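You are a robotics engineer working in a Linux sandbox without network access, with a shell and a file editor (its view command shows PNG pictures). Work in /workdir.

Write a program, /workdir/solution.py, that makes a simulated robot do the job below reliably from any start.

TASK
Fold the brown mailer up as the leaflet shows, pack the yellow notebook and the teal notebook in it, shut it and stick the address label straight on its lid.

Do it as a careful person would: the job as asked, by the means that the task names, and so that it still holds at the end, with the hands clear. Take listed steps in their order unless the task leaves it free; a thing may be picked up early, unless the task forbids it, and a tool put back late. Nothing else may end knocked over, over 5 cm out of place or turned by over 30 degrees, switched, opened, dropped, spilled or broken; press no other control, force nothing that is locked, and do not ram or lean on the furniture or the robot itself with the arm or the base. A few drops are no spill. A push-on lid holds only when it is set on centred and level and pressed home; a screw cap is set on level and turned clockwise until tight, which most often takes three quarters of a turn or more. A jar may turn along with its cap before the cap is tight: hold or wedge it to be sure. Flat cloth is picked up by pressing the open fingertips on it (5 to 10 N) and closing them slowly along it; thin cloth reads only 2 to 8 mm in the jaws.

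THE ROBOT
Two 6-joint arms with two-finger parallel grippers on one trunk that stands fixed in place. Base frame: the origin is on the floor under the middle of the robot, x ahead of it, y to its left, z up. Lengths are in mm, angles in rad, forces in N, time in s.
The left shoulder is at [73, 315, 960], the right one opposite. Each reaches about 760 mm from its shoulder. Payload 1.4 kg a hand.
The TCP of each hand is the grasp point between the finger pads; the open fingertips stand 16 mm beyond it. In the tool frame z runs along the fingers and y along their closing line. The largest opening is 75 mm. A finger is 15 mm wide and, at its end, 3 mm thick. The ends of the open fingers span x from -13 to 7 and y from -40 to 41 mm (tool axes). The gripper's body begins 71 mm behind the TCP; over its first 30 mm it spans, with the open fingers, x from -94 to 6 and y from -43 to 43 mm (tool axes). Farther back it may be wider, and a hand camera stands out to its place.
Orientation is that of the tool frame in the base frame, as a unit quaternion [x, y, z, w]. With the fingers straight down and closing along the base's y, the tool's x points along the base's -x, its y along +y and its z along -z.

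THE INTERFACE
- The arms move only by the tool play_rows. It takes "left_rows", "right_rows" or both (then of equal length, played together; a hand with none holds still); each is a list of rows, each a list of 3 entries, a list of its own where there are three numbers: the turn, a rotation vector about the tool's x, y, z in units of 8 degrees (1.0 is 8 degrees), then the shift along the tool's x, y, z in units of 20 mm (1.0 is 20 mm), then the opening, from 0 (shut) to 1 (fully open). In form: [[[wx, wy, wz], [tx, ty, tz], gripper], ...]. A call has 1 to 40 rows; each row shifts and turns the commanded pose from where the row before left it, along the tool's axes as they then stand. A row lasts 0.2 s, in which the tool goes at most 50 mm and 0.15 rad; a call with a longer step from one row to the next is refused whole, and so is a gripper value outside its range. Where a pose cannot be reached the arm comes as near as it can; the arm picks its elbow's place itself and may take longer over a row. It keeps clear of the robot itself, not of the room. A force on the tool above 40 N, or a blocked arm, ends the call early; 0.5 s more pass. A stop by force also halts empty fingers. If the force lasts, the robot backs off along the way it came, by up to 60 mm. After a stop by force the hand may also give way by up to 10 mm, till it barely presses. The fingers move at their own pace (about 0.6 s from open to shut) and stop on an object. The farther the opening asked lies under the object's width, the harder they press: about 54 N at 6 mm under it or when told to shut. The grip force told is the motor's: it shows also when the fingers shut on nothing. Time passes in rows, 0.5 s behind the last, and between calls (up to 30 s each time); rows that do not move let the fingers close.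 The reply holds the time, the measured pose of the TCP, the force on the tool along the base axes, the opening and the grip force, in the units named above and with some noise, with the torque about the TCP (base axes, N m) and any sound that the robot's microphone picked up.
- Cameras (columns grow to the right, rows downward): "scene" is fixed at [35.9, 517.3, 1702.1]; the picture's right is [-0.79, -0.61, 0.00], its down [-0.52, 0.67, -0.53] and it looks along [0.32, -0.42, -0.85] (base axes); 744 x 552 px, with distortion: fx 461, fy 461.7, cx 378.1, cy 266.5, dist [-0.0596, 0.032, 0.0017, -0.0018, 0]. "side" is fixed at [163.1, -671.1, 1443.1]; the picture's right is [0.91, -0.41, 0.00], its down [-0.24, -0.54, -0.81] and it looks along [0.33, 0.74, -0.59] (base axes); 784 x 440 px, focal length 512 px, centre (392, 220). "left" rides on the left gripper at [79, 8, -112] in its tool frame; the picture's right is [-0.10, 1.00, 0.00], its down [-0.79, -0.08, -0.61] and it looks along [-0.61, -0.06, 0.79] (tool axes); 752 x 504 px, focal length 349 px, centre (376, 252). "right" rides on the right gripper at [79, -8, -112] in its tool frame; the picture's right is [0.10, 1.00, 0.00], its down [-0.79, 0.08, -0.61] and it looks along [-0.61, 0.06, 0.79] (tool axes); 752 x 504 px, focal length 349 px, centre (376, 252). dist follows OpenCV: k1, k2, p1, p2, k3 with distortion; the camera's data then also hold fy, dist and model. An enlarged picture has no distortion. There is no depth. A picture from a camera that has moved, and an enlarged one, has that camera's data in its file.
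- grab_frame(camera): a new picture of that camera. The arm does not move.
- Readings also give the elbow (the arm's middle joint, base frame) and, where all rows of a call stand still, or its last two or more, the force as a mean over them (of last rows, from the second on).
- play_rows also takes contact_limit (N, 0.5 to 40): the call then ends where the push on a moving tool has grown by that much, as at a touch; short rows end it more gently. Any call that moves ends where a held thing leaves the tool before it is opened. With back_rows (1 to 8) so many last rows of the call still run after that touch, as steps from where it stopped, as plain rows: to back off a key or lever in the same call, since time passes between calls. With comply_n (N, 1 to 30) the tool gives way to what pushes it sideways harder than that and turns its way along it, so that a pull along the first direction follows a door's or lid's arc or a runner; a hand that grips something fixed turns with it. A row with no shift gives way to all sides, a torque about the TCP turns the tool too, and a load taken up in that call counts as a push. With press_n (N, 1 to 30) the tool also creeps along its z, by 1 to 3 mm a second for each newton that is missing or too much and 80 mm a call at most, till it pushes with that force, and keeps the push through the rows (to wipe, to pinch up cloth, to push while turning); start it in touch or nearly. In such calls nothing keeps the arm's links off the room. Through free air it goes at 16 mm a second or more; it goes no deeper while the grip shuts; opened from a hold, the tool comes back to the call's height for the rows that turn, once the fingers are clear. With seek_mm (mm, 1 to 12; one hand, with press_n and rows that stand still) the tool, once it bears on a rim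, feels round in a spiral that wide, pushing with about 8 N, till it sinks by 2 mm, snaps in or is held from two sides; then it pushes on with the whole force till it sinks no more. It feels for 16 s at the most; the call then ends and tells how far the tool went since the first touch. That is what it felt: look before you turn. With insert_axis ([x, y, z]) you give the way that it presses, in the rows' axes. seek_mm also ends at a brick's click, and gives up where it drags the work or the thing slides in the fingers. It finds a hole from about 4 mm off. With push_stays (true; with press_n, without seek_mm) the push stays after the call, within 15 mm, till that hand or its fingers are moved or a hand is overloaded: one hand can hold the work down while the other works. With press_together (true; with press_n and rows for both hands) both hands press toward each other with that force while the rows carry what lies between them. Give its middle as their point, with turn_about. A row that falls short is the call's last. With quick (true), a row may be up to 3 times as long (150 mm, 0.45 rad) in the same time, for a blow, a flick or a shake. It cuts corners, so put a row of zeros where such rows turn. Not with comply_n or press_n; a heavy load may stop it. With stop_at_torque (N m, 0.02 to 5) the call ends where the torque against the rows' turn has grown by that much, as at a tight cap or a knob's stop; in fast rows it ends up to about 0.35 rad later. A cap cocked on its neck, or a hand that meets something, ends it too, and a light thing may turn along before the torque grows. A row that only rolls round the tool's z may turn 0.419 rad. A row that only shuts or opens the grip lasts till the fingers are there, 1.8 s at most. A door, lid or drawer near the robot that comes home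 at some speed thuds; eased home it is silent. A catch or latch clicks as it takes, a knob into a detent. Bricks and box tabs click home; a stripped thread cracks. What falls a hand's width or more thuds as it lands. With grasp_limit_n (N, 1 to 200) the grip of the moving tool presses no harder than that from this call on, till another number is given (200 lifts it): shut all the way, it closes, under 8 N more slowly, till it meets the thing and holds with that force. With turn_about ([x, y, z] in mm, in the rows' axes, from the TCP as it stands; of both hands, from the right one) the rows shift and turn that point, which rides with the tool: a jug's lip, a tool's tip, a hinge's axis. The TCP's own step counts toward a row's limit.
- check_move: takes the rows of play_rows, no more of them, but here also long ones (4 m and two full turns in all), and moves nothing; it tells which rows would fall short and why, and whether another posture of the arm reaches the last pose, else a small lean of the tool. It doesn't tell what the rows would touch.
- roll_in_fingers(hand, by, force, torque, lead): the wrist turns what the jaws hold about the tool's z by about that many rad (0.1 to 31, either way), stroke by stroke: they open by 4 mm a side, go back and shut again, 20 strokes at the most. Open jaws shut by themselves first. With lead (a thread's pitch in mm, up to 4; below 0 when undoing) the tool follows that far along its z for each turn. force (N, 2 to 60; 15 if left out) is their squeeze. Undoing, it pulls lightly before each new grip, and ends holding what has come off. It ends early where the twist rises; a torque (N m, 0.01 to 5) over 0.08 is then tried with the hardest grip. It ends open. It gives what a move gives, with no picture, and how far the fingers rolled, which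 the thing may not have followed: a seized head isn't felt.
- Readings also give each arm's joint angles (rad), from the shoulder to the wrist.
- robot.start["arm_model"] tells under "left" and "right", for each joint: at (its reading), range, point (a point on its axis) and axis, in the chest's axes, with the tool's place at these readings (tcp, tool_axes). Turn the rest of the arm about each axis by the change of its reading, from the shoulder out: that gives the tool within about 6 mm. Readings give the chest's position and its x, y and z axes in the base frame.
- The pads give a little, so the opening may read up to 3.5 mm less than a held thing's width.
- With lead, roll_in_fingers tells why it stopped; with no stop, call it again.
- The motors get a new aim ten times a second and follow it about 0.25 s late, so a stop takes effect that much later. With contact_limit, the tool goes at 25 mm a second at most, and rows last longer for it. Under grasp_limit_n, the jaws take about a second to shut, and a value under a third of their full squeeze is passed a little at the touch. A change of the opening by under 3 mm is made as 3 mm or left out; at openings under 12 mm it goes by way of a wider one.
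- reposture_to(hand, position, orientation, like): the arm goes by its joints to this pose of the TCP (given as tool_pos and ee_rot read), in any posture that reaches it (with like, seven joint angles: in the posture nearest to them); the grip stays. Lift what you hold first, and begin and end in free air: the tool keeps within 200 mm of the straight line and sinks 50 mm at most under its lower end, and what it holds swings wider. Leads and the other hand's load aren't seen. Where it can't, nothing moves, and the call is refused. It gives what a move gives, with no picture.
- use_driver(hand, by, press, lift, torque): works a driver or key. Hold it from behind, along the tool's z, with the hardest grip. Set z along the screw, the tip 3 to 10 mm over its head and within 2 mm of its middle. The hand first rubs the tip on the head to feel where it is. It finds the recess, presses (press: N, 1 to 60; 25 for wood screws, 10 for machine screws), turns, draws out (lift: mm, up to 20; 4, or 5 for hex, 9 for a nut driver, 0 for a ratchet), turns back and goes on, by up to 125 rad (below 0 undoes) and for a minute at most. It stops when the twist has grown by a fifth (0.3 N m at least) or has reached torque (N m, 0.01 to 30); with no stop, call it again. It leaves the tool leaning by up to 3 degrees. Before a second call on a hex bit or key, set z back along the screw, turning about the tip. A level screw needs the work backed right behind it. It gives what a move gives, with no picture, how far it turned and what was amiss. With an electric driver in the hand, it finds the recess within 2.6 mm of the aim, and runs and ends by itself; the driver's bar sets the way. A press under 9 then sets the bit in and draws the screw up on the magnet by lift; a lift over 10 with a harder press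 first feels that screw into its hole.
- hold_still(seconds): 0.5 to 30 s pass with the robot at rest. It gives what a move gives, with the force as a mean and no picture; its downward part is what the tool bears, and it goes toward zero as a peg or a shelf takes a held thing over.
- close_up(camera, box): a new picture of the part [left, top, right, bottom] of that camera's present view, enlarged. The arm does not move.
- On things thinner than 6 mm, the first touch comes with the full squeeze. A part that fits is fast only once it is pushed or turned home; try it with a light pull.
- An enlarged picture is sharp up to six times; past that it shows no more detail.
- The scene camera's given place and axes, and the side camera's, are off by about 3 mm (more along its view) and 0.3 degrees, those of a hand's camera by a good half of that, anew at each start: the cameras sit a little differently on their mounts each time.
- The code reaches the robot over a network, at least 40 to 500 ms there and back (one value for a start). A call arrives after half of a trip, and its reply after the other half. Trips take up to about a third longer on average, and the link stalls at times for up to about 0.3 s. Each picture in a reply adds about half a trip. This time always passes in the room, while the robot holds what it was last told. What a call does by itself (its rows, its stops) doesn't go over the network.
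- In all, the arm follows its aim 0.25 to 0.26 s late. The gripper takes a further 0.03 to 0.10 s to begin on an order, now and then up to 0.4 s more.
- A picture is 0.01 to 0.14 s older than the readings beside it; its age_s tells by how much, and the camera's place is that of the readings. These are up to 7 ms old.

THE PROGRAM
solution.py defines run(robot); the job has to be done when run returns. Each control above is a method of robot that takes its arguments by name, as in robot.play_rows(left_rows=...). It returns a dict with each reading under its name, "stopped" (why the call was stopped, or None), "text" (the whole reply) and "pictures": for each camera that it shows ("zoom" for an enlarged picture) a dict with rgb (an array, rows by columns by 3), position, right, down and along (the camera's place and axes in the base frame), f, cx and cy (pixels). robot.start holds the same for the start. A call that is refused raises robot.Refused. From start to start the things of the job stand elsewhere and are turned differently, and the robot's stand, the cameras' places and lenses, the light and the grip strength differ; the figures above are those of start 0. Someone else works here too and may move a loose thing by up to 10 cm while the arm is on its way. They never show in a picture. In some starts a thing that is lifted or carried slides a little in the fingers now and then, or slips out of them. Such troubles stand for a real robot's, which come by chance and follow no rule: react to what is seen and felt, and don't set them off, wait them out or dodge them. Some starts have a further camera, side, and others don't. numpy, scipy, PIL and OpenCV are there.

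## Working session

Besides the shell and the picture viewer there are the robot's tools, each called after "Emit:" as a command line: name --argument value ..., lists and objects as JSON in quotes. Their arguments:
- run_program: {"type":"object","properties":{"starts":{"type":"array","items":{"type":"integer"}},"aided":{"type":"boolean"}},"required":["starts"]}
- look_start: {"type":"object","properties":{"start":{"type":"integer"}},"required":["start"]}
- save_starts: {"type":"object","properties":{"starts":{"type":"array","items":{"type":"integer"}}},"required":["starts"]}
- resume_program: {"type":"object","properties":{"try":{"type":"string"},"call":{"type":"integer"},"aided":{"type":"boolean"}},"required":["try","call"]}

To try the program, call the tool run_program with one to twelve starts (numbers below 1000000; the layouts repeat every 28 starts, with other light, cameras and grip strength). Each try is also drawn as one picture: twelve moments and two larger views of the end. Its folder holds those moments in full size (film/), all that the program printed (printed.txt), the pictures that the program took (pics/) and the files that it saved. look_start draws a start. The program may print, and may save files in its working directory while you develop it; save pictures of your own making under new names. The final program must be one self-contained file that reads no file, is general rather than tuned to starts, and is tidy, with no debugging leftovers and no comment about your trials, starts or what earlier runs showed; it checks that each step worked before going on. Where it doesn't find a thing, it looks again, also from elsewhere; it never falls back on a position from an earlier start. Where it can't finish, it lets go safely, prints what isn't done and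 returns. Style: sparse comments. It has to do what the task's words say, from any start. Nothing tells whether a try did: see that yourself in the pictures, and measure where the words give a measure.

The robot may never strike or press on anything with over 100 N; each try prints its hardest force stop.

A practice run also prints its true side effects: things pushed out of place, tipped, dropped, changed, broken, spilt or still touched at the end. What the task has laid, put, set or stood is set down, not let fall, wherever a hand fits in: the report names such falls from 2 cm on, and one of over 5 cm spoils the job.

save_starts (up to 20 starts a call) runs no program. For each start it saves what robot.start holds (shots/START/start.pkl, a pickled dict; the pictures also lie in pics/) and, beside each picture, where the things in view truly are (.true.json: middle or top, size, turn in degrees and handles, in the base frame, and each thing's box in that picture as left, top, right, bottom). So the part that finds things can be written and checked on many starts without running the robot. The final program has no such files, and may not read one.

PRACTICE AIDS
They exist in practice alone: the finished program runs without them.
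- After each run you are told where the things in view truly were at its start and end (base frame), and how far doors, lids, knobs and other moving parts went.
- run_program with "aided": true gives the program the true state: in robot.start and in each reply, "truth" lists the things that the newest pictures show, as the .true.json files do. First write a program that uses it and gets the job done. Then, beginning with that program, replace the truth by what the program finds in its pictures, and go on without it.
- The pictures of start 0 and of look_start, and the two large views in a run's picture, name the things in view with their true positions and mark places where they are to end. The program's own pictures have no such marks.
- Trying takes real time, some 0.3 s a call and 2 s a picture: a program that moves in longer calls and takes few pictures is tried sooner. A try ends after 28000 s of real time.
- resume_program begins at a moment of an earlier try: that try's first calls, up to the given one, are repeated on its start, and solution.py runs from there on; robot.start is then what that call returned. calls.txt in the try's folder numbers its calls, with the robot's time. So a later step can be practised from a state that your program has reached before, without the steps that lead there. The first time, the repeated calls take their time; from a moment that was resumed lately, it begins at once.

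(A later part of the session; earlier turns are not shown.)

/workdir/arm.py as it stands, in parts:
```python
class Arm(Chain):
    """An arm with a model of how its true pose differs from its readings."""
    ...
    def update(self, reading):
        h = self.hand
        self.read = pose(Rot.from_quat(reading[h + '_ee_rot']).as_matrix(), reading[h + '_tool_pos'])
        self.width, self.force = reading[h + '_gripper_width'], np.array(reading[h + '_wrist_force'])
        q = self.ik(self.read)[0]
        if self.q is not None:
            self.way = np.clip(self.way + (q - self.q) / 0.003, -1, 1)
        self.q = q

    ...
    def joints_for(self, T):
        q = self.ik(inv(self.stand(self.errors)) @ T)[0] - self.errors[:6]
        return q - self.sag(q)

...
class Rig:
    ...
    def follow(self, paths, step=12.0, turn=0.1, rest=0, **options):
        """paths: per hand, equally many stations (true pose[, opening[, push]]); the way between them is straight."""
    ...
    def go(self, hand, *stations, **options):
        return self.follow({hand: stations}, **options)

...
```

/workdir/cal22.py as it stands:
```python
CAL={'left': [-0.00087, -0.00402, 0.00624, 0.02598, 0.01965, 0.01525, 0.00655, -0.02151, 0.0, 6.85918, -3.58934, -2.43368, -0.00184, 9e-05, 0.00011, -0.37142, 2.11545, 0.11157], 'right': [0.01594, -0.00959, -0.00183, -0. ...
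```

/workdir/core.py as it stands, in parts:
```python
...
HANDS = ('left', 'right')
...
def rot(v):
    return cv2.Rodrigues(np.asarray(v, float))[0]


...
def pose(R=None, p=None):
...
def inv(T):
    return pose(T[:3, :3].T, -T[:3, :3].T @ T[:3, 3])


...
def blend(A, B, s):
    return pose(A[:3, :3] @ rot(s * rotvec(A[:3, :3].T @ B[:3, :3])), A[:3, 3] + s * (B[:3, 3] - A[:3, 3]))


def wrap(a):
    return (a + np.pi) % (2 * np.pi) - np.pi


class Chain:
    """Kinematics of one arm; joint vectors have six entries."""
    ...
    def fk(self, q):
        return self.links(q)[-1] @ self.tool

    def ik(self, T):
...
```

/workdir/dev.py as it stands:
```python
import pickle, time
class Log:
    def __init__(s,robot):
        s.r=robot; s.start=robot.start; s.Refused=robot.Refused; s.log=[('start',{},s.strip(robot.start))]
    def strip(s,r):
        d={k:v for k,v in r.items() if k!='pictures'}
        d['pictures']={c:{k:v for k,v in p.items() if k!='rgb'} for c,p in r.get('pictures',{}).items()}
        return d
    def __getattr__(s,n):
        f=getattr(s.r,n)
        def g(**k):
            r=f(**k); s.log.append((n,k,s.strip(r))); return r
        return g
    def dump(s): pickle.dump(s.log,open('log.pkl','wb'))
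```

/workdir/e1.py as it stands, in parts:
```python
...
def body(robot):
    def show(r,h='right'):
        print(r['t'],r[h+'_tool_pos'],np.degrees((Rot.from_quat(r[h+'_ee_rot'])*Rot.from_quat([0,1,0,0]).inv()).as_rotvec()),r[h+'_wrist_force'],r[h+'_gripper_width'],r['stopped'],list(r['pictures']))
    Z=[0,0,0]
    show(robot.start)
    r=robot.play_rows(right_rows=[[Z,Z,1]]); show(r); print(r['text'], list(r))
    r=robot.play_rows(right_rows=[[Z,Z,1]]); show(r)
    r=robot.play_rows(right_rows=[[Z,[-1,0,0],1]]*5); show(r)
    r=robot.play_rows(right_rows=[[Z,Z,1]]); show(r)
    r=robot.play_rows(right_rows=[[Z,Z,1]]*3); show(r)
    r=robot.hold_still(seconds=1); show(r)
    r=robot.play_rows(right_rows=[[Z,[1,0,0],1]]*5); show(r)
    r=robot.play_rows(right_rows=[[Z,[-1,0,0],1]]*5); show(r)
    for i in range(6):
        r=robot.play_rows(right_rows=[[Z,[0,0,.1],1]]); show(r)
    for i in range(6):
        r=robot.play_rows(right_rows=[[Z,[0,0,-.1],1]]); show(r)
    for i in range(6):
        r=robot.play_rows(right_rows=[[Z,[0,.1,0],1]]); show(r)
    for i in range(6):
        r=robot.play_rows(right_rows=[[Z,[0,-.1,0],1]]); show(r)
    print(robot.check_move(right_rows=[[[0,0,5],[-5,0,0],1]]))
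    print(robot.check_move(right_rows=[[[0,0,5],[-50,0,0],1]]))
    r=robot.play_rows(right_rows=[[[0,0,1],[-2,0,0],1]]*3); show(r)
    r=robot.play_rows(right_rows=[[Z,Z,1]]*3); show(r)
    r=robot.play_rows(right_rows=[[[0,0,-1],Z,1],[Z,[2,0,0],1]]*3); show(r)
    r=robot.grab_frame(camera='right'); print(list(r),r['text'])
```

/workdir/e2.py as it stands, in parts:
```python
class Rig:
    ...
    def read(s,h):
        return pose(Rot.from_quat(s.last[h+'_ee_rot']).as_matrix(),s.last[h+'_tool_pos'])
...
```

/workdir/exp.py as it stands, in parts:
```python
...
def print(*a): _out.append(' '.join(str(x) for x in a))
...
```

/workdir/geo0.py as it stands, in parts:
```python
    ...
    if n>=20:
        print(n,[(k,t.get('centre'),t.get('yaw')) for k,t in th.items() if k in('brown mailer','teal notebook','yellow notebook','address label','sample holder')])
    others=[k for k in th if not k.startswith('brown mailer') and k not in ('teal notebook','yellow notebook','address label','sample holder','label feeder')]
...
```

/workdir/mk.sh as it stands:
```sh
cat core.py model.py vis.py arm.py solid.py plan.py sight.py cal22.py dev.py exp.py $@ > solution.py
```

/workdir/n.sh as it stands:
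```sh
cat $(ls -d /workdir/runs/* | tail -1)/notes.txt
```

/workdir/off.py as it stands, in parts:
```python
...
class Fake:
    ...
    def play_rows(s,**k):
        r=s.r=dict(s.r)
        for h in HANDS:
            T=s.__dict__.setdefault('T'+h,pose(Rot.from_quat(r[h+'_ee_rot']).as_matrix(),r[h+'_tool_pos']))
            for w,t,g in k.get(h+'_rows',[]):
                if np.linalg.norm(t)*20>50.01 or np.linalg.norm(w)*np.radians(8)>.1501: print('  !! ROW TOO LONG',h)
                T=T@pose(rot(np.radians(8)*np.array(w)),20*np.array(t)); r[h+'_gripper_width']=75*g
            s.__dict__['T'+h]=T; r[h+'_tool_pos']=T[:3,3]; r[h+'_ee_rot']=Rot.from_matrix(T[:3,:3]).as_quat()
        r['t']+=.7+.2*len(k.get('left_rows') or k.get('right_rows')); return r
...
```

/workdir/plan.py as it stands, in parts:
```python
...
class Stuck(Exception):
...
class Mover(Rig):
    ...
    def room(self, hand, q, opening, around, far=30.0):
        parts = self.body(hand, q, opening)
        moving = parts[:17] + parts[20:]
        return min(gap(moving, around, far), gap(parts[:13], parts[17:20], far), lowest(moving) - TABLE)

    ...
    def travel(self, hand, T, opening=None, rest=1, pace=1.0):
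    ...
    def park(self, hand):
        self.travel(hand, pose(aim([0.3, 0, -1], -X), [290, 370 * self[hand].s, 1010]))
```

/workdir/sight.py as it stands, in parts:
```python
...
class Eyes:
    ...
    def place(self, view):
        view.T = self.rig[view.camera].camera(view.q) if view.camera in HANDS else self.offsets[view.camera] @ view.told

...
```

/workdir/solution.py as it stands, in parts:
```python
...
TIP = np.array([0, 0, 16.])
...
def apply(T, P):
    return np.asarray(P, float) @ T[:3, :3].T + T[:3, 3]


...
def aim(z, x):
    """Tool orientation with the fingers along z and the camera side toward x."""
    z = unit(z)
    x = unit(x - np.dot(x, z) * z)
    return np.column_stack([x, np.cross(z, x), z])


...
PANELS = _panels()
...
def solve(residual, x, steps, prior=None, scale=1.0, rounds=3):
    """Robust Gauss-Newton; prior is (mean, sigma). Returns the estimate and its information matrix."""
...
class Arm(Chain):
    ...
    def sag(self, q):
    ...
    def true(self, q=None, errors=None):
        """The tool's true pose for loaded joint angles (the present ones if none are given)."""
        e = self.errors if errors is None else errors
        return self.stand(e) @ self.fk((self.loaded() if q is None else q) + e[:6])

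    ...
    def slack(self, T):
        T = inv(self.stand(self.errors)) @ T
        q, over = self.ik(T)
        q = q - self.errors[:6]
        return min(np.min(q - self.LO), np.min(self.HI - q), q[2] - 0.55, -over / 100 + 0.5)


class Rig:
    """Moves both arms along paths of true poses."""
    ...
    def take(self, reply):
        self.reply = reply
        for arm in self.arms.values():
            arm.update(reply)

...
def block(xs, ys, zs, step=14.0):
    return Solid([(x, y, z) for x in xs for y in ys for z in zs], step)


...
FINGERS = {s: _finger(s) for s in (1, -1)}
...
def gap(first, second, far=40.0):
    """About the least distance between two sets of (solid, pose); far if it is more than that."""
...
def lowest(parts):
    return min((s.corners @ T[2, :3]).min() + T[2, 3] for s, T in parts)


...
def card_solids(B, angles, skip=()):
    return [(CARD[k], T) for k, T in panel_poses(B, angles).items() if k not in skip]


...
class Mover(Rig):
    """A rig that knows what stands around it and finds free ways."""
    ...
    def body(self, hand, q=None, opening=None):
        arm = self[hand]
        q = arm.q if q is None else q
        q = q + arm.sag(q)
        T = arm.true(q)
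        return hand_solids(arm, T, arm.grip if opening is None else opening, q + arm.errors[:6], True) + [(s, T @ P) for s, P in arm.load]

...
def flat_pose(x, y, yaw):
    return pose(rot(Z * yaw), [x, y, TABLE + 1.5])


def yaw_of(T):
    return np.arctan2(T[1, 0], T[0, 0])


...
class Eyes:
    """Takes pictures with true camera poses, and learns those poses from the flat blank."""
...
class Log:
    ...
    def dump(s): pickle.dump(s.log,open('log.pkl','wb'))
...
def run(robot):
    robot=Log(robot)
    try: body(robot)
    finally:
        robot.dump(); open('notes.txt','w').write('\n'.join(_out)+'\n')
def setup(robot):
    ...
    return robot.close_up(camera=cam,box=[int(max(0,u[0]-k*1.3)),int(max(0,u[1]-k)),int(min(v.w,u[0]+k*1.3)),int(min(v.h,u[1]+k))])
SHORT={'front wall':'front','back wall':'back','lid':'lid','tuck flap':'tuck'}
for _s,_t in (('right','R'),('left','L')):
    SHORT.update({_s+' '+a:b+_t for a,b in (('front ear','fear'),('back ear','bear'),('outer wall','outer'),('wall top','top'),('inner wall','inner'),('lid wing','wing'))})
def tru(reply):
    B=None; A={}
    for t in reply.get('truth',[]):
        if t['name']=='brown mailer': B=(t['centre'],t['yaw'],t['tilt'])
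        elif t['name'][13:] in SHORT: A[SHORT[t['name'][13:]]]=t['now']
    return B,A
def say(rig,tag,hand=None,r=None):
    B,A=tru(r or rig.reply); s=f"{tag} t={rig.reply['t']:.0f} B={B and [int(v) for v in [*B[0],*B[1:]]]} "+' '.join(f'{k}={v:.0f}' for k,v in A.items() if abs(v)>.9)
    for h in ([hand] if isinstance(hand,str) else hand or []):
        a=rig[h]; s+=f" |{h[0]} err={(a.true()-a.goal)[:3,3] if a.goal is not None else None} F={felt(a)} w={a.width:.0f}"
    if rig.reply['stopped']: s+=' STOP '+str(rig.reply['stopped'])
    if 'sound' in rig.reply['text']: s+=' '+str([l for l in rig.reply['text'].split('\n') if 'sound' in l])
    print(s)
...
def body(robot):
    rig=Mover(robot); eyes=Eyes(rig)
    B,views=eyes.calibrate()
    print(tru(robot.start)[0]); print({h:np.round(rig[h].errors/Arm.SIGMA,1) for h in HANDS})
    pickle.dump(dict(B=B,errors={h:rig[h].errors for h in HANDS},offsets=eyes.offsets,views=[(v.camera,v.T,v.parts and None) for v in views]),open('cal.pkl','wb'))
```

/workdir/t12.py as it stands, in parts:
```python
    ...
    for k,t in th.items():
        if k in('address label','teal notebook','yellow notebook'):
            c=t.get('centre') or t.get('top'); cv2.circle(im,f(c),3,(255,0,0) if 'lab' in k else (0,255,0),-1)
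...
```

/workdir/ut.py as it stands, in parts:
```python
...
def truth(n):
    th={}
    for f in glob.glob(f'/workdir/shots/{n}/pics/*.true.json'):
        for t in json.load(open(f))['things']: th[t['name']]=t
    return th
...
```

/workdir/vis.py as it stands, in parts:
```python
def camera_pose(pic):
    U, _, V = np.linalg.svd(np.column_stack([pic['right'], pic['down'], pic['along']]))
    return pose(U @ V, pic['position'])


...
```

```bash
cd /workdir && cat > t15.py <<'E'
exec(open('off.py').read().split("class Fake")[0])
np.set_printoptions(precision=5)
L=pickle.load(open(f'runs/020_start2/log.pkl','rb'))
print(L[10][2]['pictures'],L[10][2]['text'][:300]); print({k:v for k,v in L[9][2].items() if k.startswith('left')})
np.set_printoptions(precision=2)
for h in HANDS:
    for i,l in enumerate(L):
        if l[0]=='grab_frame' and l[1]['camera']==h:
            r=[x[2] for x in L[:i] if h+'_tool_pos' in x[2]][-1]; a=Arm(h,r)
            qc=a.ik(camera_pose(l[2]['pictures'][h])@inv(a.mount))[0]
            print(h,np.degrees(np.delete(r[h+'_joint angles'],2)-a.q),np.degrees(qc-a.q))
E
python t15.py
```

```text
{'left': {'position': array([ 443.2,  168.8, 1028.8]), 'right': array([ 0.6561, -0.5718,  0.4925]), 'down': array([-0.7138, -0.2584,  0.6509]), 'along': array([-0.2449, -0.7786, -0.5776]), 'f': 348.9, 'cx': 376.0, 'cy': 252.0, 'age_s': 0.034}} taken
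{'left_tool_pos': [413.6, 62.9, 945.2], 'left_ee_rot': [0.867, 0.42, 0.009, 0.27], 'left_wrist_force': [-1.5, 1.3, 0.1], 'left_mean force': [-2.53, 1.52, -0.31], 'left_torque': [0.03, 0.06, 0.05], 'left_gripper_width': 0.0, 'left_grasp_force': 42.9, 'left_joint angles': [0.597, 0.168, 0.0, 1.878, 0.604, 1.326, -1.581], 'left_elbow': [113.0, 263.7, 1220.0], "left joints allow a turn about the tool's z of": [0.349, -3.84]}
left [-0.   -0.02 -0.02 -0.02 -0.02 -0.04] [-0.21  0.12 -0.18  0.04 -0.   -0.09]
left [ 0.11  0.11 -0.09  0.03  0.17  0.04] [ 0.02  0.03 -0.13  0.15  0.14  0.1 ]
left [-0.1  -0.05  0.06 -0.01 -0.02 -0.02] [-0.1  -0.19  0.08  0.06 -0.04  0.04]
left [ 0.07  0.04 -0.04  0.01  0.02  0.04] [ 0.01 -0.09  0.14  0.03 -0.01  0.2 ]
left [-0.02 -0.05  0.07 -0.11 -0.03 -0.06] [-0.12 -0.3   0.49 -0.2  -0.04  0.02]
left [ 0.01  0.11 -0.2   0.12 -0.04 -0.05] [-0.14  0.11 -0.33  0.32  0.01 -0.05]
left [-0.04 -0.01 -0.01 -0.1  -0.06 -0.02] [-0.2  -0.07 -0.02  0.14 -0.03 -0.01]
left [-0.02 -0.01 -0.01 -0.03  0.06  0.11] [-0.15 -0.2   0.04  0.19  0.01  0.11]
left [-0.07 -0.16  0.12 -0.15  0.01 -0.08] [-0.09 -0.2   0.22 -0.07  0.    0.04]
left [-0.15 -0.06 -0.03 -0.08 -0.2  -0.09] [-0.19 -0.2  -0.02  0.19 -0.21 -0.03]
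right [ 0.04  0.03 -0.06  0.03  0.02 -0.09] [ 0.26 -0.09  0.14 -0.02  0.04  0.31]
right [ 0.09 -0.12  0.02  0.    0.02  0.  ] [ 0.22  0.08 -0.05 -0.07  0.03  0.3 ]
right [-0.03 -0.1  -0.01 -0.05 -0.04 -0.06] [ 0.29  0.18 -0.09 -0.08  0.07  0.34]
right [-0.03  0.02 -0.04  0.03 -0.    0.13] [ 0.27 -0.03  0.09 -0.16  0.03  0.41]
right [ 0.02 -0.15  0.1  -0.1   0.09  0.1 ] [ 0.19 -0.02  0.14 -0.17  0.02  0.29]
right [ 0.04  0.02  0.02  0.05  0.03 -0.03] [ 0.14  0.2  -0.21  0.07  0.01  0.19]
right [-0.02 -0.02 -0.01 -0.    0.06  0.01] [ 0.2  -0.03  0.16 -0.19  0.1   0.28]
right [-0.   -0.07  0.07 -0.01  0.06  0.04] [ 0.22 -0.12  0.32 -0.46  0.05  0.43]
right [ 0.01 -0.1   0.14 -0.17  0.04  0.09] [ 0.19 -0.27  0.57 -0.43 -0.1   0.3 ]
right [ 0.04  0.06 -0.01 -0.04  0.12  0.03] [ 0.3   0.12  0.07 -0.2   0.24  0.35]
```

```bash
cd /workdir && python - <<'E'
s=open('arm.py').read()
s=s.replace("""        self.read = pose(Rot.from_quat(reading[h + '_ee_rot']).as_matrix(), reading[h + '_tool_pos'])
""","""        q = np.delete(reading[h + '_joint angles'], 2)
        self.read = self.fk(q)
""").replace("        q = self.ik(self.read)[0]\n","")
open('arm.py','w').write(s)
s=open('off.py').read()
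s=s.replace("s.__dict__['T'+h]=T; r[h+'_tool_pos']","s.__dict__['T'+h]=T; r[h+'_joint angles']=np.insert(Chain(h).ik(T)[0],2,0); r[h+'_tool_pos']")
open('off.py','w').write(s)
E
cat > t15.py <<'E'
exec(open('off.py').read().split("class Fake")[0])
np.set_printoptions(precision=2)
for s in (2,22,13):
  L=pickle.load(open(f'runs/020_start{s}/log.pkl','rb'))
  for h in HANDS:
    r=L[0][2]; a=Arm(h,r); T=a.read.copy(); E=[]; W=[]
    for n,k,r in L[1:]:
        if h+'_rows' not in k: continue
        for w,t,g in k[h+'_rows']: 
            qp=a.ik(T)[0]; T=T@pose(rot(np.radians(8)*np.array(w)),20*np.array(t)); a.lead=np.clip(a.lead+(a.ik(T)[0]-qp)/.003,-1,1)
        a.update(r)
        if len(k[h+'_rows'])<40:
            qc=a.ik(T)[0]; E.append(np.r_[(a.read-a.fk(qc-a.DRAG*a.lead))[:3,3],np.degrees(a.q-qc+a.DRAG*a.lead)]); W.append(np.degrees((qc-a.q)*a.lead))
    print(s,h,np.mean(E,0),np.std(E,0),np.mean(W,0))
E
python t15.py
```

```text
2 left [ 0.23 -0.79 -0.32  0.08  0.11 -0.13 -0.05  0.02  0.07] [1.03 0.85 1.26 0.11 0.26 0.38 0.25 0.14 0.15] [0.18 0.27 0.21 0.28 0.21 0.2 ]
2 right [-0.38 -0.17 -0.72  0.04 -0.    0.07  0.03  0.04  0.07] [0.9  0.91 0.65 0.14 0.2  0.26 0.3  0.23 0.23] [0.2  0.31 0.27 0.29 0.32 0.35]
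22 left [-0.34 -0.11  0.09  0.03 -0.16  0.21 -0.17 -0.05 -0.12] [0.5  0.5  0.81 0.11 0.19 0.23 0.31 0.14 0.16] [0.13 0.43 0.38 0.36 0.25 0.22]
22 right [ 0.13  0.16 -0.32  0.05  0.02  0.04 -0.06  0.04  0.03] [0.82 0.76 0.51 0.13 0.22 0.26 0.17 0.17 0.17] [0.18 0.37 0.3  0.21 0.22 0.28]
13 left [-0.12  0.51 -0.22 -0.02 -0.02 -0.04  0.16  0.01 -0.11] [0.94 1.34 1.92 0.19 0.29 0.46 0.33 0.12 0.17] [0.11 0.32 0.29 0.28 0.25 0.13]
13 right [ 0.18 -0.76 -0.61 -0.04  0.06  0.08 -0.15  0.06 -0.08] [1.17 0.99 1.26 0.2  0.38 0.41 0.58 0.17 0.32] [ 0.2   0.19 -0.05 -0.1   0.21  0.37]
```

```bash
cd /workdir
cat > dev.py <<'E'


import pickle, time, io, base64, zlib, traceback
_out=[]
def print(*a): _out.append(' '.join(str(x) for x in a))
class Log:
    def __init__(s,robot):
        s.r=robot; s.start=robot.start; s.Refused=robot.Refused; s.n=0; s.truth={}; s.fresh=set(); s.log=[('start',{},s.strip(robot.start))]
    def strip(s,r):
        s.fresh={t['name'] for t in r.get('truth',[])}
        for t in r.get('truth',[]): s.truth[t['name']]=t
        d={k:v for k,v in r.items() if k!='pictures'}
        d['pictures']={c:{k:v for k,v in p.items() if k!='rgb'} for c,p in r.get('pictures',{}).items()}
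        return d
    def __getattr__(s,n):
        f=getattr(s.r,n)
        def g(**k):
            r=f(**k); s.n+=1; s.log.append((n,k,s.strip(r))); return r
        return g
def freeze(obj):
    class P(pickle.Pickler):
        def persistent_id(s,o):
            if isinstance(o,Log): return 'robot'
            if isinstance(o,type) and globals().get(o.__name__) is o and o is not Rot: return 'c'+o.__name__
            if isinstance(o,np.ndarray) and o.size>150000: return 'big'
    b=io.BytesIO(); P(b,4).dump(obj); return zlib.compress(b.getvalue())
def thaw(data,robot):
    class U(pickle.Unpickler):
        def persistent_load(s,p): return robot if p=='robot' else None if p=='big' else globals()[p[1:]]
    return U(io.BytesIO(zlib.decompress(data))).load()
SHORT={'front wall':'front','back wall':'back','lid':'lid','tuck flap':'tuck'}
for _s,_t in (('right','R'),('left','L')):
    SHORT.update({_s+' '+a:b+_t for a,b in (('front ear','fear'),('back ear','bear'),('outer wall','outer'),('wall top','top'),('inner wall','inner'),('lid wing','wing'))})
def true_state(truth,fresh=None):
    m=truth['brown mailer']; A={}; P=[[0,0,0]]; Q=[m['centre']]
    for k,t in truth.items():
        if k[13:] in SHORT: A[SHORT[k[13:]]]=t['now']
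    for k,t in truth.items():
        n=SHORT.get(k[13:])
        if n and PANELS[n][0]=='floor' and (fresh is None or k in fresh): P.append(PANELS[n][1]); Q.append(t['pivot'])
    P,Q=np.array(P,float),np.array(Q,float); y0=np.radians(m['yaw'])
    x,_=solve(lambda x:(apply(flat_pose(*x),P)-Q)[:,:2].ravel(),[*m['centre'][:2],y0],[.1,.1,.001],(np.r_[m['centre'][:2],y0],[9,9,.015]),scale=1)
    return flat_pose(*x),A
def felt(a):
    links=a.links(a.q); tip=apply(links[-1]@a.tool,TIP)
    J=np.array([np.cross(T[:3,:3]@ax,tip-apply(T,p))/1000 for T,ax,p in zip(links,a.axes,a.points)])
    tau=a.STIFF*(a.ik(a.cmd)[0]-a.q-a.DRAG*a.way); w=1/(a.STIFF*a.DRAG)
    return np.linalg.lstsq(J*w[:,None],tau*w,rcond=None)[0]
class Dev(Job):
    G=np.eye(4); nshot=0
    def note(s,tag,*hands):
        r=s.rig.robot; rep=s.rig.reply; t=f"{tag} #{r.n} t={rep['t']:.0f}"
        if 'brown mailer' in r.truth:
            B,A=true_state(r.truth,r.fresh); B=s.G@B; m=r.truth['brown mailer']
            t+=f" B=({B[0,3]:.1f},{B[1,3]:.1f},{np.degrees(yaw_of(B)):.1f}"+(f" z{m['centre'][2]:.0f} t{m['tilt']}" if m['tilt'] or m['centre'][2]>762 else '')+") "
            old=s.__dict__.setdefault('said',{})
            t+=' '.join(f'{k}={v:.0f}' for k,v in A.items() if abs(v-old.get(k,0))>.9); old.update({k:v for k,v in A.items() if abs(v-old.get(k,0))>.9})
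        for h in hands:
            a=s.rig[h]; R=s.B[:3,:3]
            e=(apply(a.true(),TIP)-apply(a.goal,TIP))@R if a.goal is not None else None
            t+=f" |{h[0]} e={e} F={felt(a)@R} w={a.width:.0f}"
        if rep['stopped']: t+=' STOP '+str(rep['stopped'])
        t+=' '.join(l for l in rep['text'].split('\n') if 'sound' in l or 'click' in l)
        print(t)
    def snap(s,p=(0,30,30),size=260,cams=('scene','side')):
        for c in cams:
            if c in s.eyes.fixed or c in HANDS: s.eyes.shoot(c,apply(s.B,p),size)
    def fake_look(s):
        s.snap(size=330); r=s.rig.robot
        B,A=true_state(r.truth,r.fresh); s.B=s.G@B; s.angles.update(A); s.update()
    def fake_survey(s):
        r=s.rig.robot; s.snap(size=600); T=r.truth; s.G=s.B@inv(true_state(T)[0])
        f=lambda t:s.G@pose(rot(Z*np.radians(t['yaw'])),t['centre'])
        if 'sample holder' in T: s.rig.things['holder']=[(block((-52,52),(-60,60),(-16,17)),f(T['sample holder'])),(block((-35,35),(-73,73),(-8,86)),f(T['sample holder']))]
        if 'address label' in T: s.rig.things['feeder']=[(block((-60,60),(-45,100),(-75,1)),f(T['address label']))]
        s.update()
_shoot=Eyes.shoot
def shoot(eyes,camera,*a,**k):
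    v=_shoot(eyes,camera,*a,**k); r=eyes.robot
    SHOTS.append(dict(n=r.n,camera=camera,T=v.T,gain=v.gain,q={h:(eyes.rig[h].q,eyes.rig[h].width,eyes.rig[h].errors) for h in HANDS},truth=dict(r.truth),fresh=r.fresh))
    return v
SHOTS=[]; Eyes.shoot=shoot
def run(robot):
    robot=Log(robot); job=None
    try:
        if STATE:
            job,robot.n,robot.truth,done=thaw(base64.b64decode(STATE),robot); job.rig.take(robot.start); robot.strip(robot.start)
        else: job,done=Dev(robot),[]
        for step in STEPS[STEPS.index(done[-1])+1 if done else 0:]:
            print('==',step); t=time.time(); eval('job.'+step+('' if '(' in step else '()')); done.append(step)
            job.rig.take(robot.hold_still(seconds=.5)); job.note(f'done {time.time()-t:.0f}s')
            open(f'ck_{len(done)}_{robot.n}.pkl','wb').write(freeze((job,robot.n,robot.truth,done)))
    except Exception: print(traceback.format_exc()[-900:])
    finally:
        pickle.dump(robot.log,open('log.pkl','wb')); pickle.dump((SHOTS,job and job.G),open('shots.pkl','wb')); open('notes.txt','w').write('\n'.join(_out)+'\n')
E
cat > mk.py <<'E'
"""mk.py steps.py [run# [start] ck#]  -> solution.py"""
import sys,glob,base64
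SRC='core model vis arm solid plan sight job'.split()
def source(steps,ck=None):
    st=base64.b64encode(open(ck,'rb').read()).decode() if ck else ''
    return ''.join(open(f'/workdir/{f}.py').read() for f in SRC+['dev'])+open(steps).read()+f'\nSTATE={st!r}\n'
def find(args):
    if not args: return None
    run=f'runs/{int(args[0]):03d}_'+(f'start{args[1]}' if len(args)>2 else '*')
    return glob.glob(f'{run}/ck_{args[-1]}_*.pkl')[0]
if __name__=='__main__':
    ck=find(sys.argv[2:]); open('solution.py','w').write(source(sys.argv[1],ck))
    if ck: print('try',ck.split('/')[1],'call',ck[:-4].split('_')[-1])
E
cat > off.py <<'E'
"""off.py steps.py [run# [start] ck#] : dry run from a checkpoint"""
import sys,os,pickle,glob,json,mk,builtins
ck=mk.find(sys.argv[2:]) if __name__=='__main__' else None
exec(mk.source(sys.argv[1] if __name__=='__main__' else 'st.py',ck)); print=builtins.print
class Fake:
    Refused=Exception
    def __init__(s,start): s.start=start; s.r=dict(start,stopped=None,text=''); s.r.pop('truth',None); s.T={}
    def play_rows(s,**k):
        r=s.r=dict(s.r)
        for h in HANDS:
            T=s.T.setdefault(h,Chain(h).fk(np.delete(r[h+'_joint angles'],2)))
            for w,t,g in k.get(h+'_rows',[]):
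                if np.linalg.norm(t)*20>50.01 or np.linalg.norm(w)*np.radians(8)>.1501: print('  !! ROW TOO LONG',h)
                T=T@pose(rot(np.radians(8)*np.array(w)),20*np.array(t)); r[h+'_gripper_width']=75*g
            s.T[h]=T; r[h+'_joint angles']=np.insert(PL[h][0] if h in PL else Chain(h).ik(T)[0],2,0)
        r['t']+=.7+.2*len(k.get('left_rows') or k.get('right_rows')); return r
    def hold_still(s,**k): return s.r
PL={}; WORST={}
_drive=Rig.drive
def drive(rig,plans,*a,**k):
    for h in HANDS: PL.setdefault(h,(rig[h].q,rig[h].grip))
    for i in range(len(next(iter(plans.values())))):
        for h in plans: PL[h]=plans[h][i][:2]
        S={h:rig.body(h,*PL[h]) for h in HANDS}
        v={'hands':(gap(S['left'],S['right']),10)}
        for h in plans:
            v.update({f'{h} {n}':(gap(S[h][:17],p),10) for n,p in rig.things.items() if n!='mailer'})
            v.update({h+' table':(lowest(S[h])-760,-.5),h+' slack':(100*rig[h].slack(rig[h].true(PL[h][0]+rig[h].sag(PL[h][0]))),8)})
        for n,(x,lim) in v.items():
            if x<lim: WORST[n]=round(float(min(x,WORST.get(n,99))),1)
    return _drive(rig,plans,*a,**k)
Rig.drive=drive
def note(s,tag,*h):
    if WORST: print(tag,'!!',WORST); WORST.clear()
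Dev.note=note; Dev.snap=lambda *a,**k:None; Dev.look=Dev.fake_look=lambda s,*a,**k:s.update()
def revive(ck):
    d=os.path.dirname(ck); n=int(ck[:-4].split('_')[-1]); L=pickle.load(open(d+'/log.pkl','rb'))
    robot=Log(Fake(L[0][2])); job,_,robot.truth,done=thaw(open(ck,'rb').read(),robot); robot.r.__init__(job.rig.reply); PL.clear()
    robot.r.T={h:job.rig[h].cmd for h in HANDS}
    return job,done
if __name__=='__main__':
    job,done=revive(ck)
    for step in STEPS[STEPS.index(done[-1])+1:]:
        t=time.time(); eval('job.'+step+('' if '(' in step else '()')); job.note('end'); print('==',step,f"{time.time()-t:.1f}s cpu, t={job.rig.reply['t']:.0f}")
E
cat > job.py <<'E'


def at(R, p, tip=TIP):
    """The tool pose with orientation R that has a point of the tool at p."""
    return pose(R, np.asarray(p, float) - R @ np.asarray(tip, float))


def up(height):
    return pose(None, height * Z)


def tool(toward, lean, camera):
    """Fingers leaning from straight down toward a bearing, the camera at another bearing (degrees)."""
    a, t, c = np.radians([toward, lean, camera])
    return rot(t * np.array([np.sin(a), -np.cos(a), 0])) @ aim(-Z, [np.cos(c), np.sin(c), 0])


def standing(R, p, opening=0.0, tip=TIP):
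    """Like at, with the lowest point of the fingers at the height of p."""
    T = at(R, p, tip)
    return up(p[2] - lowest([(f, T @ pose(None, [0, s * 37.5 * opening, 0])) for s in (1, -1) for f in FINGERS[s]])) @ T


def mirrored(T, side):
    """A tool pose in the blank's frame, or its mirror image across the blank's middle line."""
    return np.diag([side, 1., 1, 1]) @ T @ np.diag([1., side, 1, 1])


class Job:
    def __init__(self, robot):
        self.rig = Mover(robot)
        self.eyes = Eyes(self.rig)
        self.B, self.angles = None, dict.fromkeys(list(PANELS)[1:], 0.0)

    def update(self):
        self.rig.things['mailer'] = card_solids(self.B, self.angles)

    def calibrate(self):
        self.B, views = self.eyes.calibrate()
        self.update()
E
cat > st.py <<'E'
STEPS=['calibrate','fake_survey']
E
python mk.py st.py && python -c "import ast;ast.parse(open('solution.py').read())"
```

```text
(no output)
```

Emit:
run_program --starts '[2]' --aided true

```text
start 2: the program ran to its end; ended at 97 s after 50 calls; force stops 0; side effects: none; picture: runs/021_start2/film.png
truly, at the start (base frame, mm): brown mailer middle [470.0, 18.0, 761.0], turned 169.0 degrees; yellow notebook middle [559.0, 251.0, 815.0], turned 0.0 degrees; brown mailer inside top [470.0, 14.0, 763.0], turned 169.0 degrees; teal notebook middle [550.0, 196.0, 815.0], turned 0.0 degrees; address label middle [411.0, -460.0, 835.0], turned -84.0 degrees; brown mailer right front ear middle [366.0, 124.0, 761.0], turned to -0.0 degrees (shut 90.0, open 0.0); brown mailer right inner wall middle [297.0, 50.0, 761.0], turned to 0.0 degrees (shut 90.0, open 0.0); brown mailer right wall top middle [323.0, 45.0, 761.0], turned to 0.0 degrees (shut 90.0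, open 0.0); brown mailer right outer wall middle [350.0, 40.0, 761.0], turned to 0.0 degrees (shut 90.0, open 0.0); brown mailer right lid wing middle [336.0, -134.0, 761.0], turned to 0.0 degrees (shut 90.0, open 0.0); brown mailer right back ear middle [335.0, -44.0, 761.0], turned to 0.0 degrees (shut 90.0, open 0.0); brown mailer lid middle [439.0, -151.0, 761.0], turned to -0.0 degrees (shut 90.0, open 0.0); brown mailer front wall middle [486.0, 102.0, 761.0], turned to 0.0 degrees (shut 90.0, open 0.0); brown mailer tuck flap middle [424.0, -231.0, 761.0], turned to -0.0 degrees (shut 90.0, open 0.0); brown mailer back wall middle [454.0, -68.0, 761.0], turned to -0.0 degrees (shut 90.0, open 0.0); sample holder middle [554.0, 224.0, 776.0], turned -99.0 degrees
truly, at the end (base frame, mm): brown mailer middle [470.0, 18.0, 761.0], turned 169.0 degrees; yellow notebook middle [559.0, 251.0, 815.0], turned 0.0 degrees; brown mailer inside top [470.0, 14.0, 763.0], turned 169.0 degrees; teal notebook middle [550.0, 196.0, 815.0], turned 0.0 degrees; address label middle [411.0, -460.0, 835.0], turned -84.0 degrees; label feeder middle [451.0, -456.0, 797.0], turned -84.0 degrees; brown mailer tuck flap middle [424.0, -231.0, 761.0], turned to -0.0 degrees (shut 90.0, open 0.0); brown mailer right lid wing middle [336.0, -134.0, 761.0], turned to 0.0 degrees (shut 90.0, open 0.0); brown mailer right front ear middle [366.0, 124.0, 761.0], turned to -0.0 degrees (shut 90.0, open 0.0); brown mailer lid middle [439.0, -151.0, 761.0], turned to -0.0 degrees (shut 90.0, open 0.0); sample holder middle [554.0, 224.0, 776.0], turned -99.0 degrees; brown mailer left lid wing middle [541.0, -173.0, 761.0], turned to 0.0 degrees (shut 90.0, open 0.0); brown mailer right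 inner wall middle [297.0, 50.0, 761.0], turned to 0.0 degrees (shut 90.0, open 0.0); brown mailer right wall top middle [323.0, 45.0, 761.0], turned to 0.0 degrees (shut 90.0, open 0.0); brown mailer right back ear middle [335.0, -44.0, 761.0], turned to 0.0 degrees (shut 90.0, open 0.0); brown mailer right outer wall middle [350.0, 40.0, 761.0], turned to 0.0 degrees (shut 90.0, open 0.0)
truly, parts that move: brown mailer right front ear turns from 90 (shut) to 0 (open) degrees: -0 at the start, -0 to -0 on the way, -0 at the end; brown mailer right inner wall turns from 90 (shut) to 0 (open) degrees: 0 at the start, 0 to 0 on the way, 0 at the end; brown mailer right wall top turns from 90 (shut) to 0 (open) degrees: 0 at the start, 0 to 0 on the way, 0 at the end; brown mailer right outer wall turns from 90 (shut) to 0 (open) degrees: 0 at the start, 0 to 0 on the way, 0 at the end; brown mailer right lid wing turns from 90 (shut) to 0 (open) degrees: 0 at the start, 0 to 0 on the way, 0 at the end; brown mailer right back ear turns from 90 (shut) to 0 (open) degrees: 0 at the start, 0 to 0 on the way, 0 at the end; brown mailer lid turns from 90 (shut) to 0 (open) degrees: -0 at the start, -0 to -0 on the way, -0 at the end; brown mailer front wall turns from 90 (shut) to 0 (open) degrees: 0 at the start, 0 to 0 on the way, 0 at the end
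```

```bash
cd /workdir && tail -5 runs/021_start2/notes.txt; ls runs/021_start2; tail -3 runs/021_start2/calls.txt; python - <<'E'
import pickle
L=pickle.load(open('runs/021_start2/log.pkl','rb'))
print([len(l[2].get('truth',[])) for l in L])
print([t['name'].replace('brown mailer','') for t in L[-1][2]['truth']])
print([t['name'].replace('brown mailer','') for t in L[-2][2]['truth']])
print([t['name'].replace('brown mailer','') for t in L[7][2]['truth']])
print([t['name'].replace('brown mailer','') for t in L[12][2]['truth']])
E
```

```text
cal right 178
cal [466.3  18.4] 169.63060843913556 0.32590635413615865
done 65s #47 t=95 B=(470.2,17.8,169.2) 
== fake_survey
done 2s #50 t=97 B=(466.1,18.4,169.5) 
calls.txt
ck_1_47.pkl
ck_2_50.pkl
film
film.png
log.pkl
notes.txt
pics
printed.txt
shots.pkl
solution.py
48 94.9 s close_up
49 95.3 s close_up
50 96.6 s hold_still
[16, 16, 16, 16, 16, 16, 16, 16, 16, 16, 16, 16, 16, 16, 16, 16, 16, 16, 16, 16, 16, 16, 16, 16, 16, 16, 16, 16, 16, 16, 16, 16, 16, 16, 16, 16, 16, 16, 16, 16, 16, 16, 16, 16, 16, 16, 16, 16, 16, 16, 16]
['', 'yellow notebook', ' inside', 'teal notebook', 'address label', 'label feeder', ' tuck flap', ' right lid wing', ' right front ear', ' lid', 'sample holder', ' left lid wing', ' right inner wall', ' right wall top', ' right back ear', ' right outer wall']
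['', 'yellow notebook', ' inside', 'teal notebook', 'address label', 'label feeder', ' tuck flap', ' right lid wing', ' right front ear', ' lid', 'sample holder', ' left lid wing', ' right inner wall', ' right wall top', ' right back ear', ' right outer wall']
['', 'yellow notebook', ' inside', 'teal notebook', 'address label', 'label feeder', ' tuck flap', ' right lid wing', ' right front ear', ' lid', 'sample holder', ' right inner wall', ' left lid wing', ' right wall top', ' right back ear', ' front wall']
['', 'yellow notebook', ' inside', 'teal notebook', 'address label', ' right outer wall', ' right front ear', ' right wall top', ' right inner wall', ' front wall', ' right back ear', ' back wall', ' right lid wing', ' left outer wall', ' left front ear', 'sample holder']
```

```bash
cd /workdir && cat >> job.py <<'E'

    def look(self):
        self.fake_look()

    def put(self, hand, T, opening, force, height=30):
        self.rig.travel(hand, up(height) @ T, opening)
        self.rig.go(hand, (up(4) @ T, opening, 0 * Z), (T, opening, -force * Z), step=10)

    def lift(self, *hands, height=35):
        now = {h: self.rig[h].true() for h in hands}
        self.rig.follow({h: [(T, None, 0 * Z), up(height) @ T] for h, T in now.items()}, step=15)

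    def drag(self, way):
        """Slides the mailer along as much of a way (poses of its floor) as one stroke allows."""
        rig, options = self.rig, []
        for hand in HANDS:
            for x, y, camera in np.ndindex(3, 6, 12):
                T = standing(tool(0, 0, 30 * camera), [50 * x - 50, 40 * y - 30, 1.5], 1.0)
                slack = []
                for B in way:
                    slack.append(min(rig[hand].slack(B @ T), ((B @ T)[0, 3] - self.edge - 45) / 100))
                    if slack[-1] < 0.1:
                        break
                n = int(np.sum(np.array(slack) >= 0.1))
                if n > 1:
                    options.append((n + min(*slack[:n], 0.4) - np.hypot(50 * x - 50, 40 * y - 80) / 400, n, hand, T))
        for _, n, hand, T in sorted(options, key=lambda o: -o[0]):
            around = rig.around(hand, ['mailer'])
            if all(rig.room(hand, rig[hand].joints_for(up(1) @ B @ T), 1, around) > 3 for B in way[:n]):
                break
        else:
            raise Stuck('no hand reaches the mailer')
        self.put(hand, way[0] @ T, 1, 10)
        stations = []
        for A, B in zip(way, way[1:n]):
            move = (B @ T - A @ T)[:3, 3]
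            turn = 37 * abs(wrap(yaw_of(B) - yaw_of(A)))
            stations.append((B @ T, 1, 4.5 * move / np.hypot(np.linalg.norm(move), turn) - 10 * Z))
        rig.go(hand, *stations, step=16, turn=0.12, rest=1)
        self.note('dragged', hand)  #DEV
        self.lift(hand)
        self.B = way[n - 1]
        self.update()
        return hand

    def move_to(self, x, y, yaw):
        self.edge = 270
        goal = flat_pose(x, y, np.radians(yaw))
        self.rig.park(self.drag([blend(self.B, goal, s) for s in np.linspace(0, 1, 8)]))
        self.look()

    def frame(self):
        """The hands on the lid's side and the front's, and a function that places tool poses given for the lid on the right."""
        side = 1 if self.B[0, 0] < 0 else -1
        return HANDS[side > 0], HANDS[side < 0], lambda T: self.B @ mirrored(T, side)

    def raise_lid(self, closed=True, top=80):
        rig, (L, F, place) = self.rig, self.frame()
        R3 = self.B[:3, :3]
        self.put(F, place(standing(tool(90, 12, 0), [0, -20, 1.5])), 0, 14)
        g, tip, R = (0, (0, 1.7, 16), tool(-90, 0, 0)) if closed else (1, (0, -37.5, 16), tool(-90, 3, 0))
        start = lambda y: standing(R, [0, y, -1.5], g, tip)
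        self.put(L, place(start(280)), g, 1)
        self.note('down', L, F)
        rig.go(L, (place(start(275)), g, R3 @ (-5 * Y - 2 * Z)), step=3)
        self.note('push', L, F)
        for angles in ((4, 8), (15, 22, 30), (40, 50, 60), (70, top)):
            stations = []
            for a in np.radians(angles):
                d, n = np.array([0, np.cos(a), np.sin(a)]), np.array([0, -np.sin(a), np.cos(a)])
                r = np.interp(a, [0.6, 1.2], [212.5, 200])
                stations.append((place(pose(None, r * d - 212.5 * Y) @ start(275)), g, R3 @ (-np.interp(a, [0.6, 1.0], [3, 0.5]) * d + n)))
            rig.go(L, *stations, step=10 if angles[0] < 10 else 20)
            self.note(f'lift {angles[-1]}', L)
            self.snap((0, 130, 80), cams=['scene'])
        T = rig[L].true()
        rig.go(L, (pose(None, R3 @ [0, 50, -10]) @ T, g, 0 * Z), pose(None, R3 @ [0, 130, -10]) @ T, pose(None, R3 @ [0, 130, 30]) @ T, step=20)
        self.lift(F)
        self.look()
E
cat > st.py <<'E'
STEPS=['calibrate','fake_survey','move_to(410,-20,180)','raise_lid']
E
python off.py st.py 21 2 && python mk.py st.py 21 2
```

```text
== move_to(410,-20,180) 0.5s cpu, t=112
lift 80 !! {'right slack': 4.5}
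end !! {'right slack': 1.7}
== raise_lid 0.3s cpu, t=135
try 021_start2 call 50
```

```bash
cd /workdir && python - <<'E'
s=open('job.py').read()
s=s.replace("""stations.append((place(pose(None, r * d - 212.5 * Y) @ start(275)), g,""","""T = at(tool(-90, np.interp(a, [0.3, 1.2], [0 if closed else 3, 25]), 0), apply(start(275), tip) + r * d - 212.5 * Y, tip)
                stations.append((place(T), g,""")
open('job.py','w').write(s)
E
python off.py st.py 21 2 && python mk.py st.py 21 2
```

```text
== move_to(410,-20,180) 0.5s cpu, t=112
end !! {'right slack': 6.4}
== raise_lid 0.3s cpu, t=135
try 021_start2 call 50
```

Emit:
resume_program --try "021_start2" --call 50 --aided true

```text
start 2: the program ran to its end; ended at 143 s after 26 calls; force stops 0; side effects: none; picture: runs/022_start2/film.png
truly, at the start (base frame, mm): brown mailer middle [470.0, 18.0, 761.0], turned 169.0 degrees; yellow notebook middle [559.0, 251.0, 815.0], turned 0.0 degrees; brown mailer inside top [470.0, 14.0, 763.0], turned 169.0 degrees; teal notebook middle [550.0, 196.0, 815.0], turned 0.0 degrees; address label middle [411.0, -460.0, 835.0], turned -84.0 degrees; brown mailer right front ear middle [366.0, 124.0, 761.0], turned to -0.0 degrees (shut 90.0, open 0.0); brown mailer right inner wall middle [297.0, 50.0, 761.0], turned to 0.0 degrees (shut 90.0, open 0.0); brown mailer right wall top middle [323.0, 45.0, 761.0], turned to 0.0 degrees (shut 90.0, open 0.0); brown mailer right outer wall middle [350.0, 40.0, 761.0], turned to 0.0 degrees (shut 90.0, open 0.0); brown mailer right lid wing middle [336.0, -134.0, 761.0], turned to 0.0 degrees (shut 90.0, open 0.0); brown mailer right back ear middle [335.0, -44.0, 761.0], turned to 0.0 degrees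 (shut 90.0, open 0.0); brown mailer lid middle [439.0, -151.0, 761.0], turned to -0.0 degrees (shut 90.0, open 0.0); brown mailer front wall middle [486.0, 102.0, 761.0], turned to 0.0 degrees (shut 90.0, open 0.0); brown mailer tuck flap middle [424.0, -231.0, 761.0], turned to -0.0 degrees (shut 90.0, open 0.0); brown mailer back wall middle [454.0, -68.0, 761.0], turned to -0.0 degrees (shut 90.0, open 0.0); sample holder middle [554.0, 224.0, 776.0], turned -99.0 degrees
truly, at the end (base frame, mm): brown mailer middle [431.0, -9.0, 761.0], turned 175.0 degrees; yellow notebook middle [559.0, 251.0, 815.0], turned 0.0 degrees; brown mailer inside top [431.0, -13.0, 763.0], turned 175.0 degrees; teal notebook middle [550.0, 196.0, 815.0], turned 0.0 degrees; address label middle [411.0, -460.0, 835.0], turned -84.0 degrees; brown mailer front wall middle [439.0, 77.0, 762.0], turned to 0.0 degrees (shut 90.0, open 0.0); brown mailer back wall middle [424.0, -95.0, 762.0], turned to 0.1 degrees (shut 90.0, open 0.0); brown mailer right outer wall middle [309.0, 2.0, 762.0], turned to 0.0 degrees (shut 90.0, open 0.0); brown mailer left outer wall middle [553.0, -20.0, 762.0], turned to 0.0 degrees (shut 90.0, open 0.0); brown mailer right front ear middle [317.0, 87.0, 762.0], turned to 0.0 degrees (shut 90.0, open 0.0); brown mailer left front ear middle [561.0, 65.0, 762.0], turned to 0.0 degrees (shut 90.0, open 0.0); brown mailer right wall top middle [282.0, 5.0, 762.0], turned to -0.0 degrees (shut 90.0, open 0.0); brown mailer left wall top middle [581.0, -22.0, 762.0], turned to -0.0 degrees (shut 90.0, open 0.0); brown mailer right back ear middle [302.0, -83.0, 762.0], turned to 0.0 degrees (shut 90.0, open 0.0); brown mailer left back ear middle [545.0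, -105.0, 762.0], turned to 0.0 degrees (shut 90.0, open 0.0); brown mailer right inner wall middle [255.0, 7.0, 762.0], turned to -0.0 degrees (shut 90.0, open 0.0)
truly, parts that move: brown mailer right front ear turns from 90 (shut) to 0 (open) degrees: -0 at the start, -0 to -0 on the way, 0 at the end; brown mailer right inner wall turns from 90 (shut) to 0 (open) degrees: 0 at the start, 0 to 0 on the way, -0 at the end; brown mailer right wall top turns from 90 (shut) to 0 (open) degrees: 0 at the start, 0 to 0 on the way, -0 at the end; brown mailer right outer wall turns from 90 (shut) to 0 (open) degrees: 0 at the start, 0 to 0 on the way, 0 at the end; brown mailer right lid wing turns from 90 (shut) to 0 (open) degrees: 0 at the start, 0 to 0 on the way, 0 at the end; brown mailer right back ear turns from 90 (shut) to 0 (open) degrees: 0 at the start, 0 to 0 on the way, 0 at the end; brown mailer lid turns from 90 (shut) to 0 (open) degrees: -0 at the start, -0.2 to 4.3 on the way, -0.2 at the end; brown mailer front wall turns from 90 (shut) to 0 (open) degrees: 0 at the start, 0 to 0 on the way, 0 at the end
```

```bash
cd /workdir && sh n.sh
```

```text
== move_to(410,-20,180)
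dragged #53 t=106 B=(427.2,-8.6,175.1)  |r e=[ 4.8  2.8 -2.1] F=[  2.6   3.9 -10.3] w=75
done 17s #58 t=115 B=(427.3,-8.6,175.2) 
== raise_lid
down #62 t=126 B=(427.2,-8.6,175.1)  |r e=[1.7 1.1 0.4] F=[-0.1 -0.1 -0.6] w=0 |l e=[ 1.8 -3.2 -3.6] F=[ -0.1   0.  -14.4] w=0
push #63 t=127 B=(427.2,-8.6,175.1)  |r e=[ 1.5 -3.6  0.1] F=[-0.2 -4.1 -1.5] w=0 |l e=[ 1.7 -3.5 -3.7] F=[ -0.1   0.2 -14.3] w=0
lift 8 #64 t=129 B=(427.2,-8.6,175.1) lid=4 back=4 |r e=[ 0.7 -3.   0.2] F=[-0.  -2.7  0.9] w=0
lift 30 #66 t=131 B=(427.4,-8.5,175.1) lid=-0 tuck=1 back=0 |r e=[ -1.2 -16.1  -0.1] F=[0.  0.1 0.1] w=0
lift 60 #68 t=133 B=(427.4,-8.5,175.1)  |r e=[-0.  -4.1 -0.1] F=[0.1 0.1 1.3] w=0
lift 80 #70 t=135 B=(427.4,-8.5,175.1)  |r e=[-0.3 -3.3 -0.7] F=[0.2 0.7 0.3] w=0
done 31s #76 t=143 B=(427.4,-8.5,175.1) 
```

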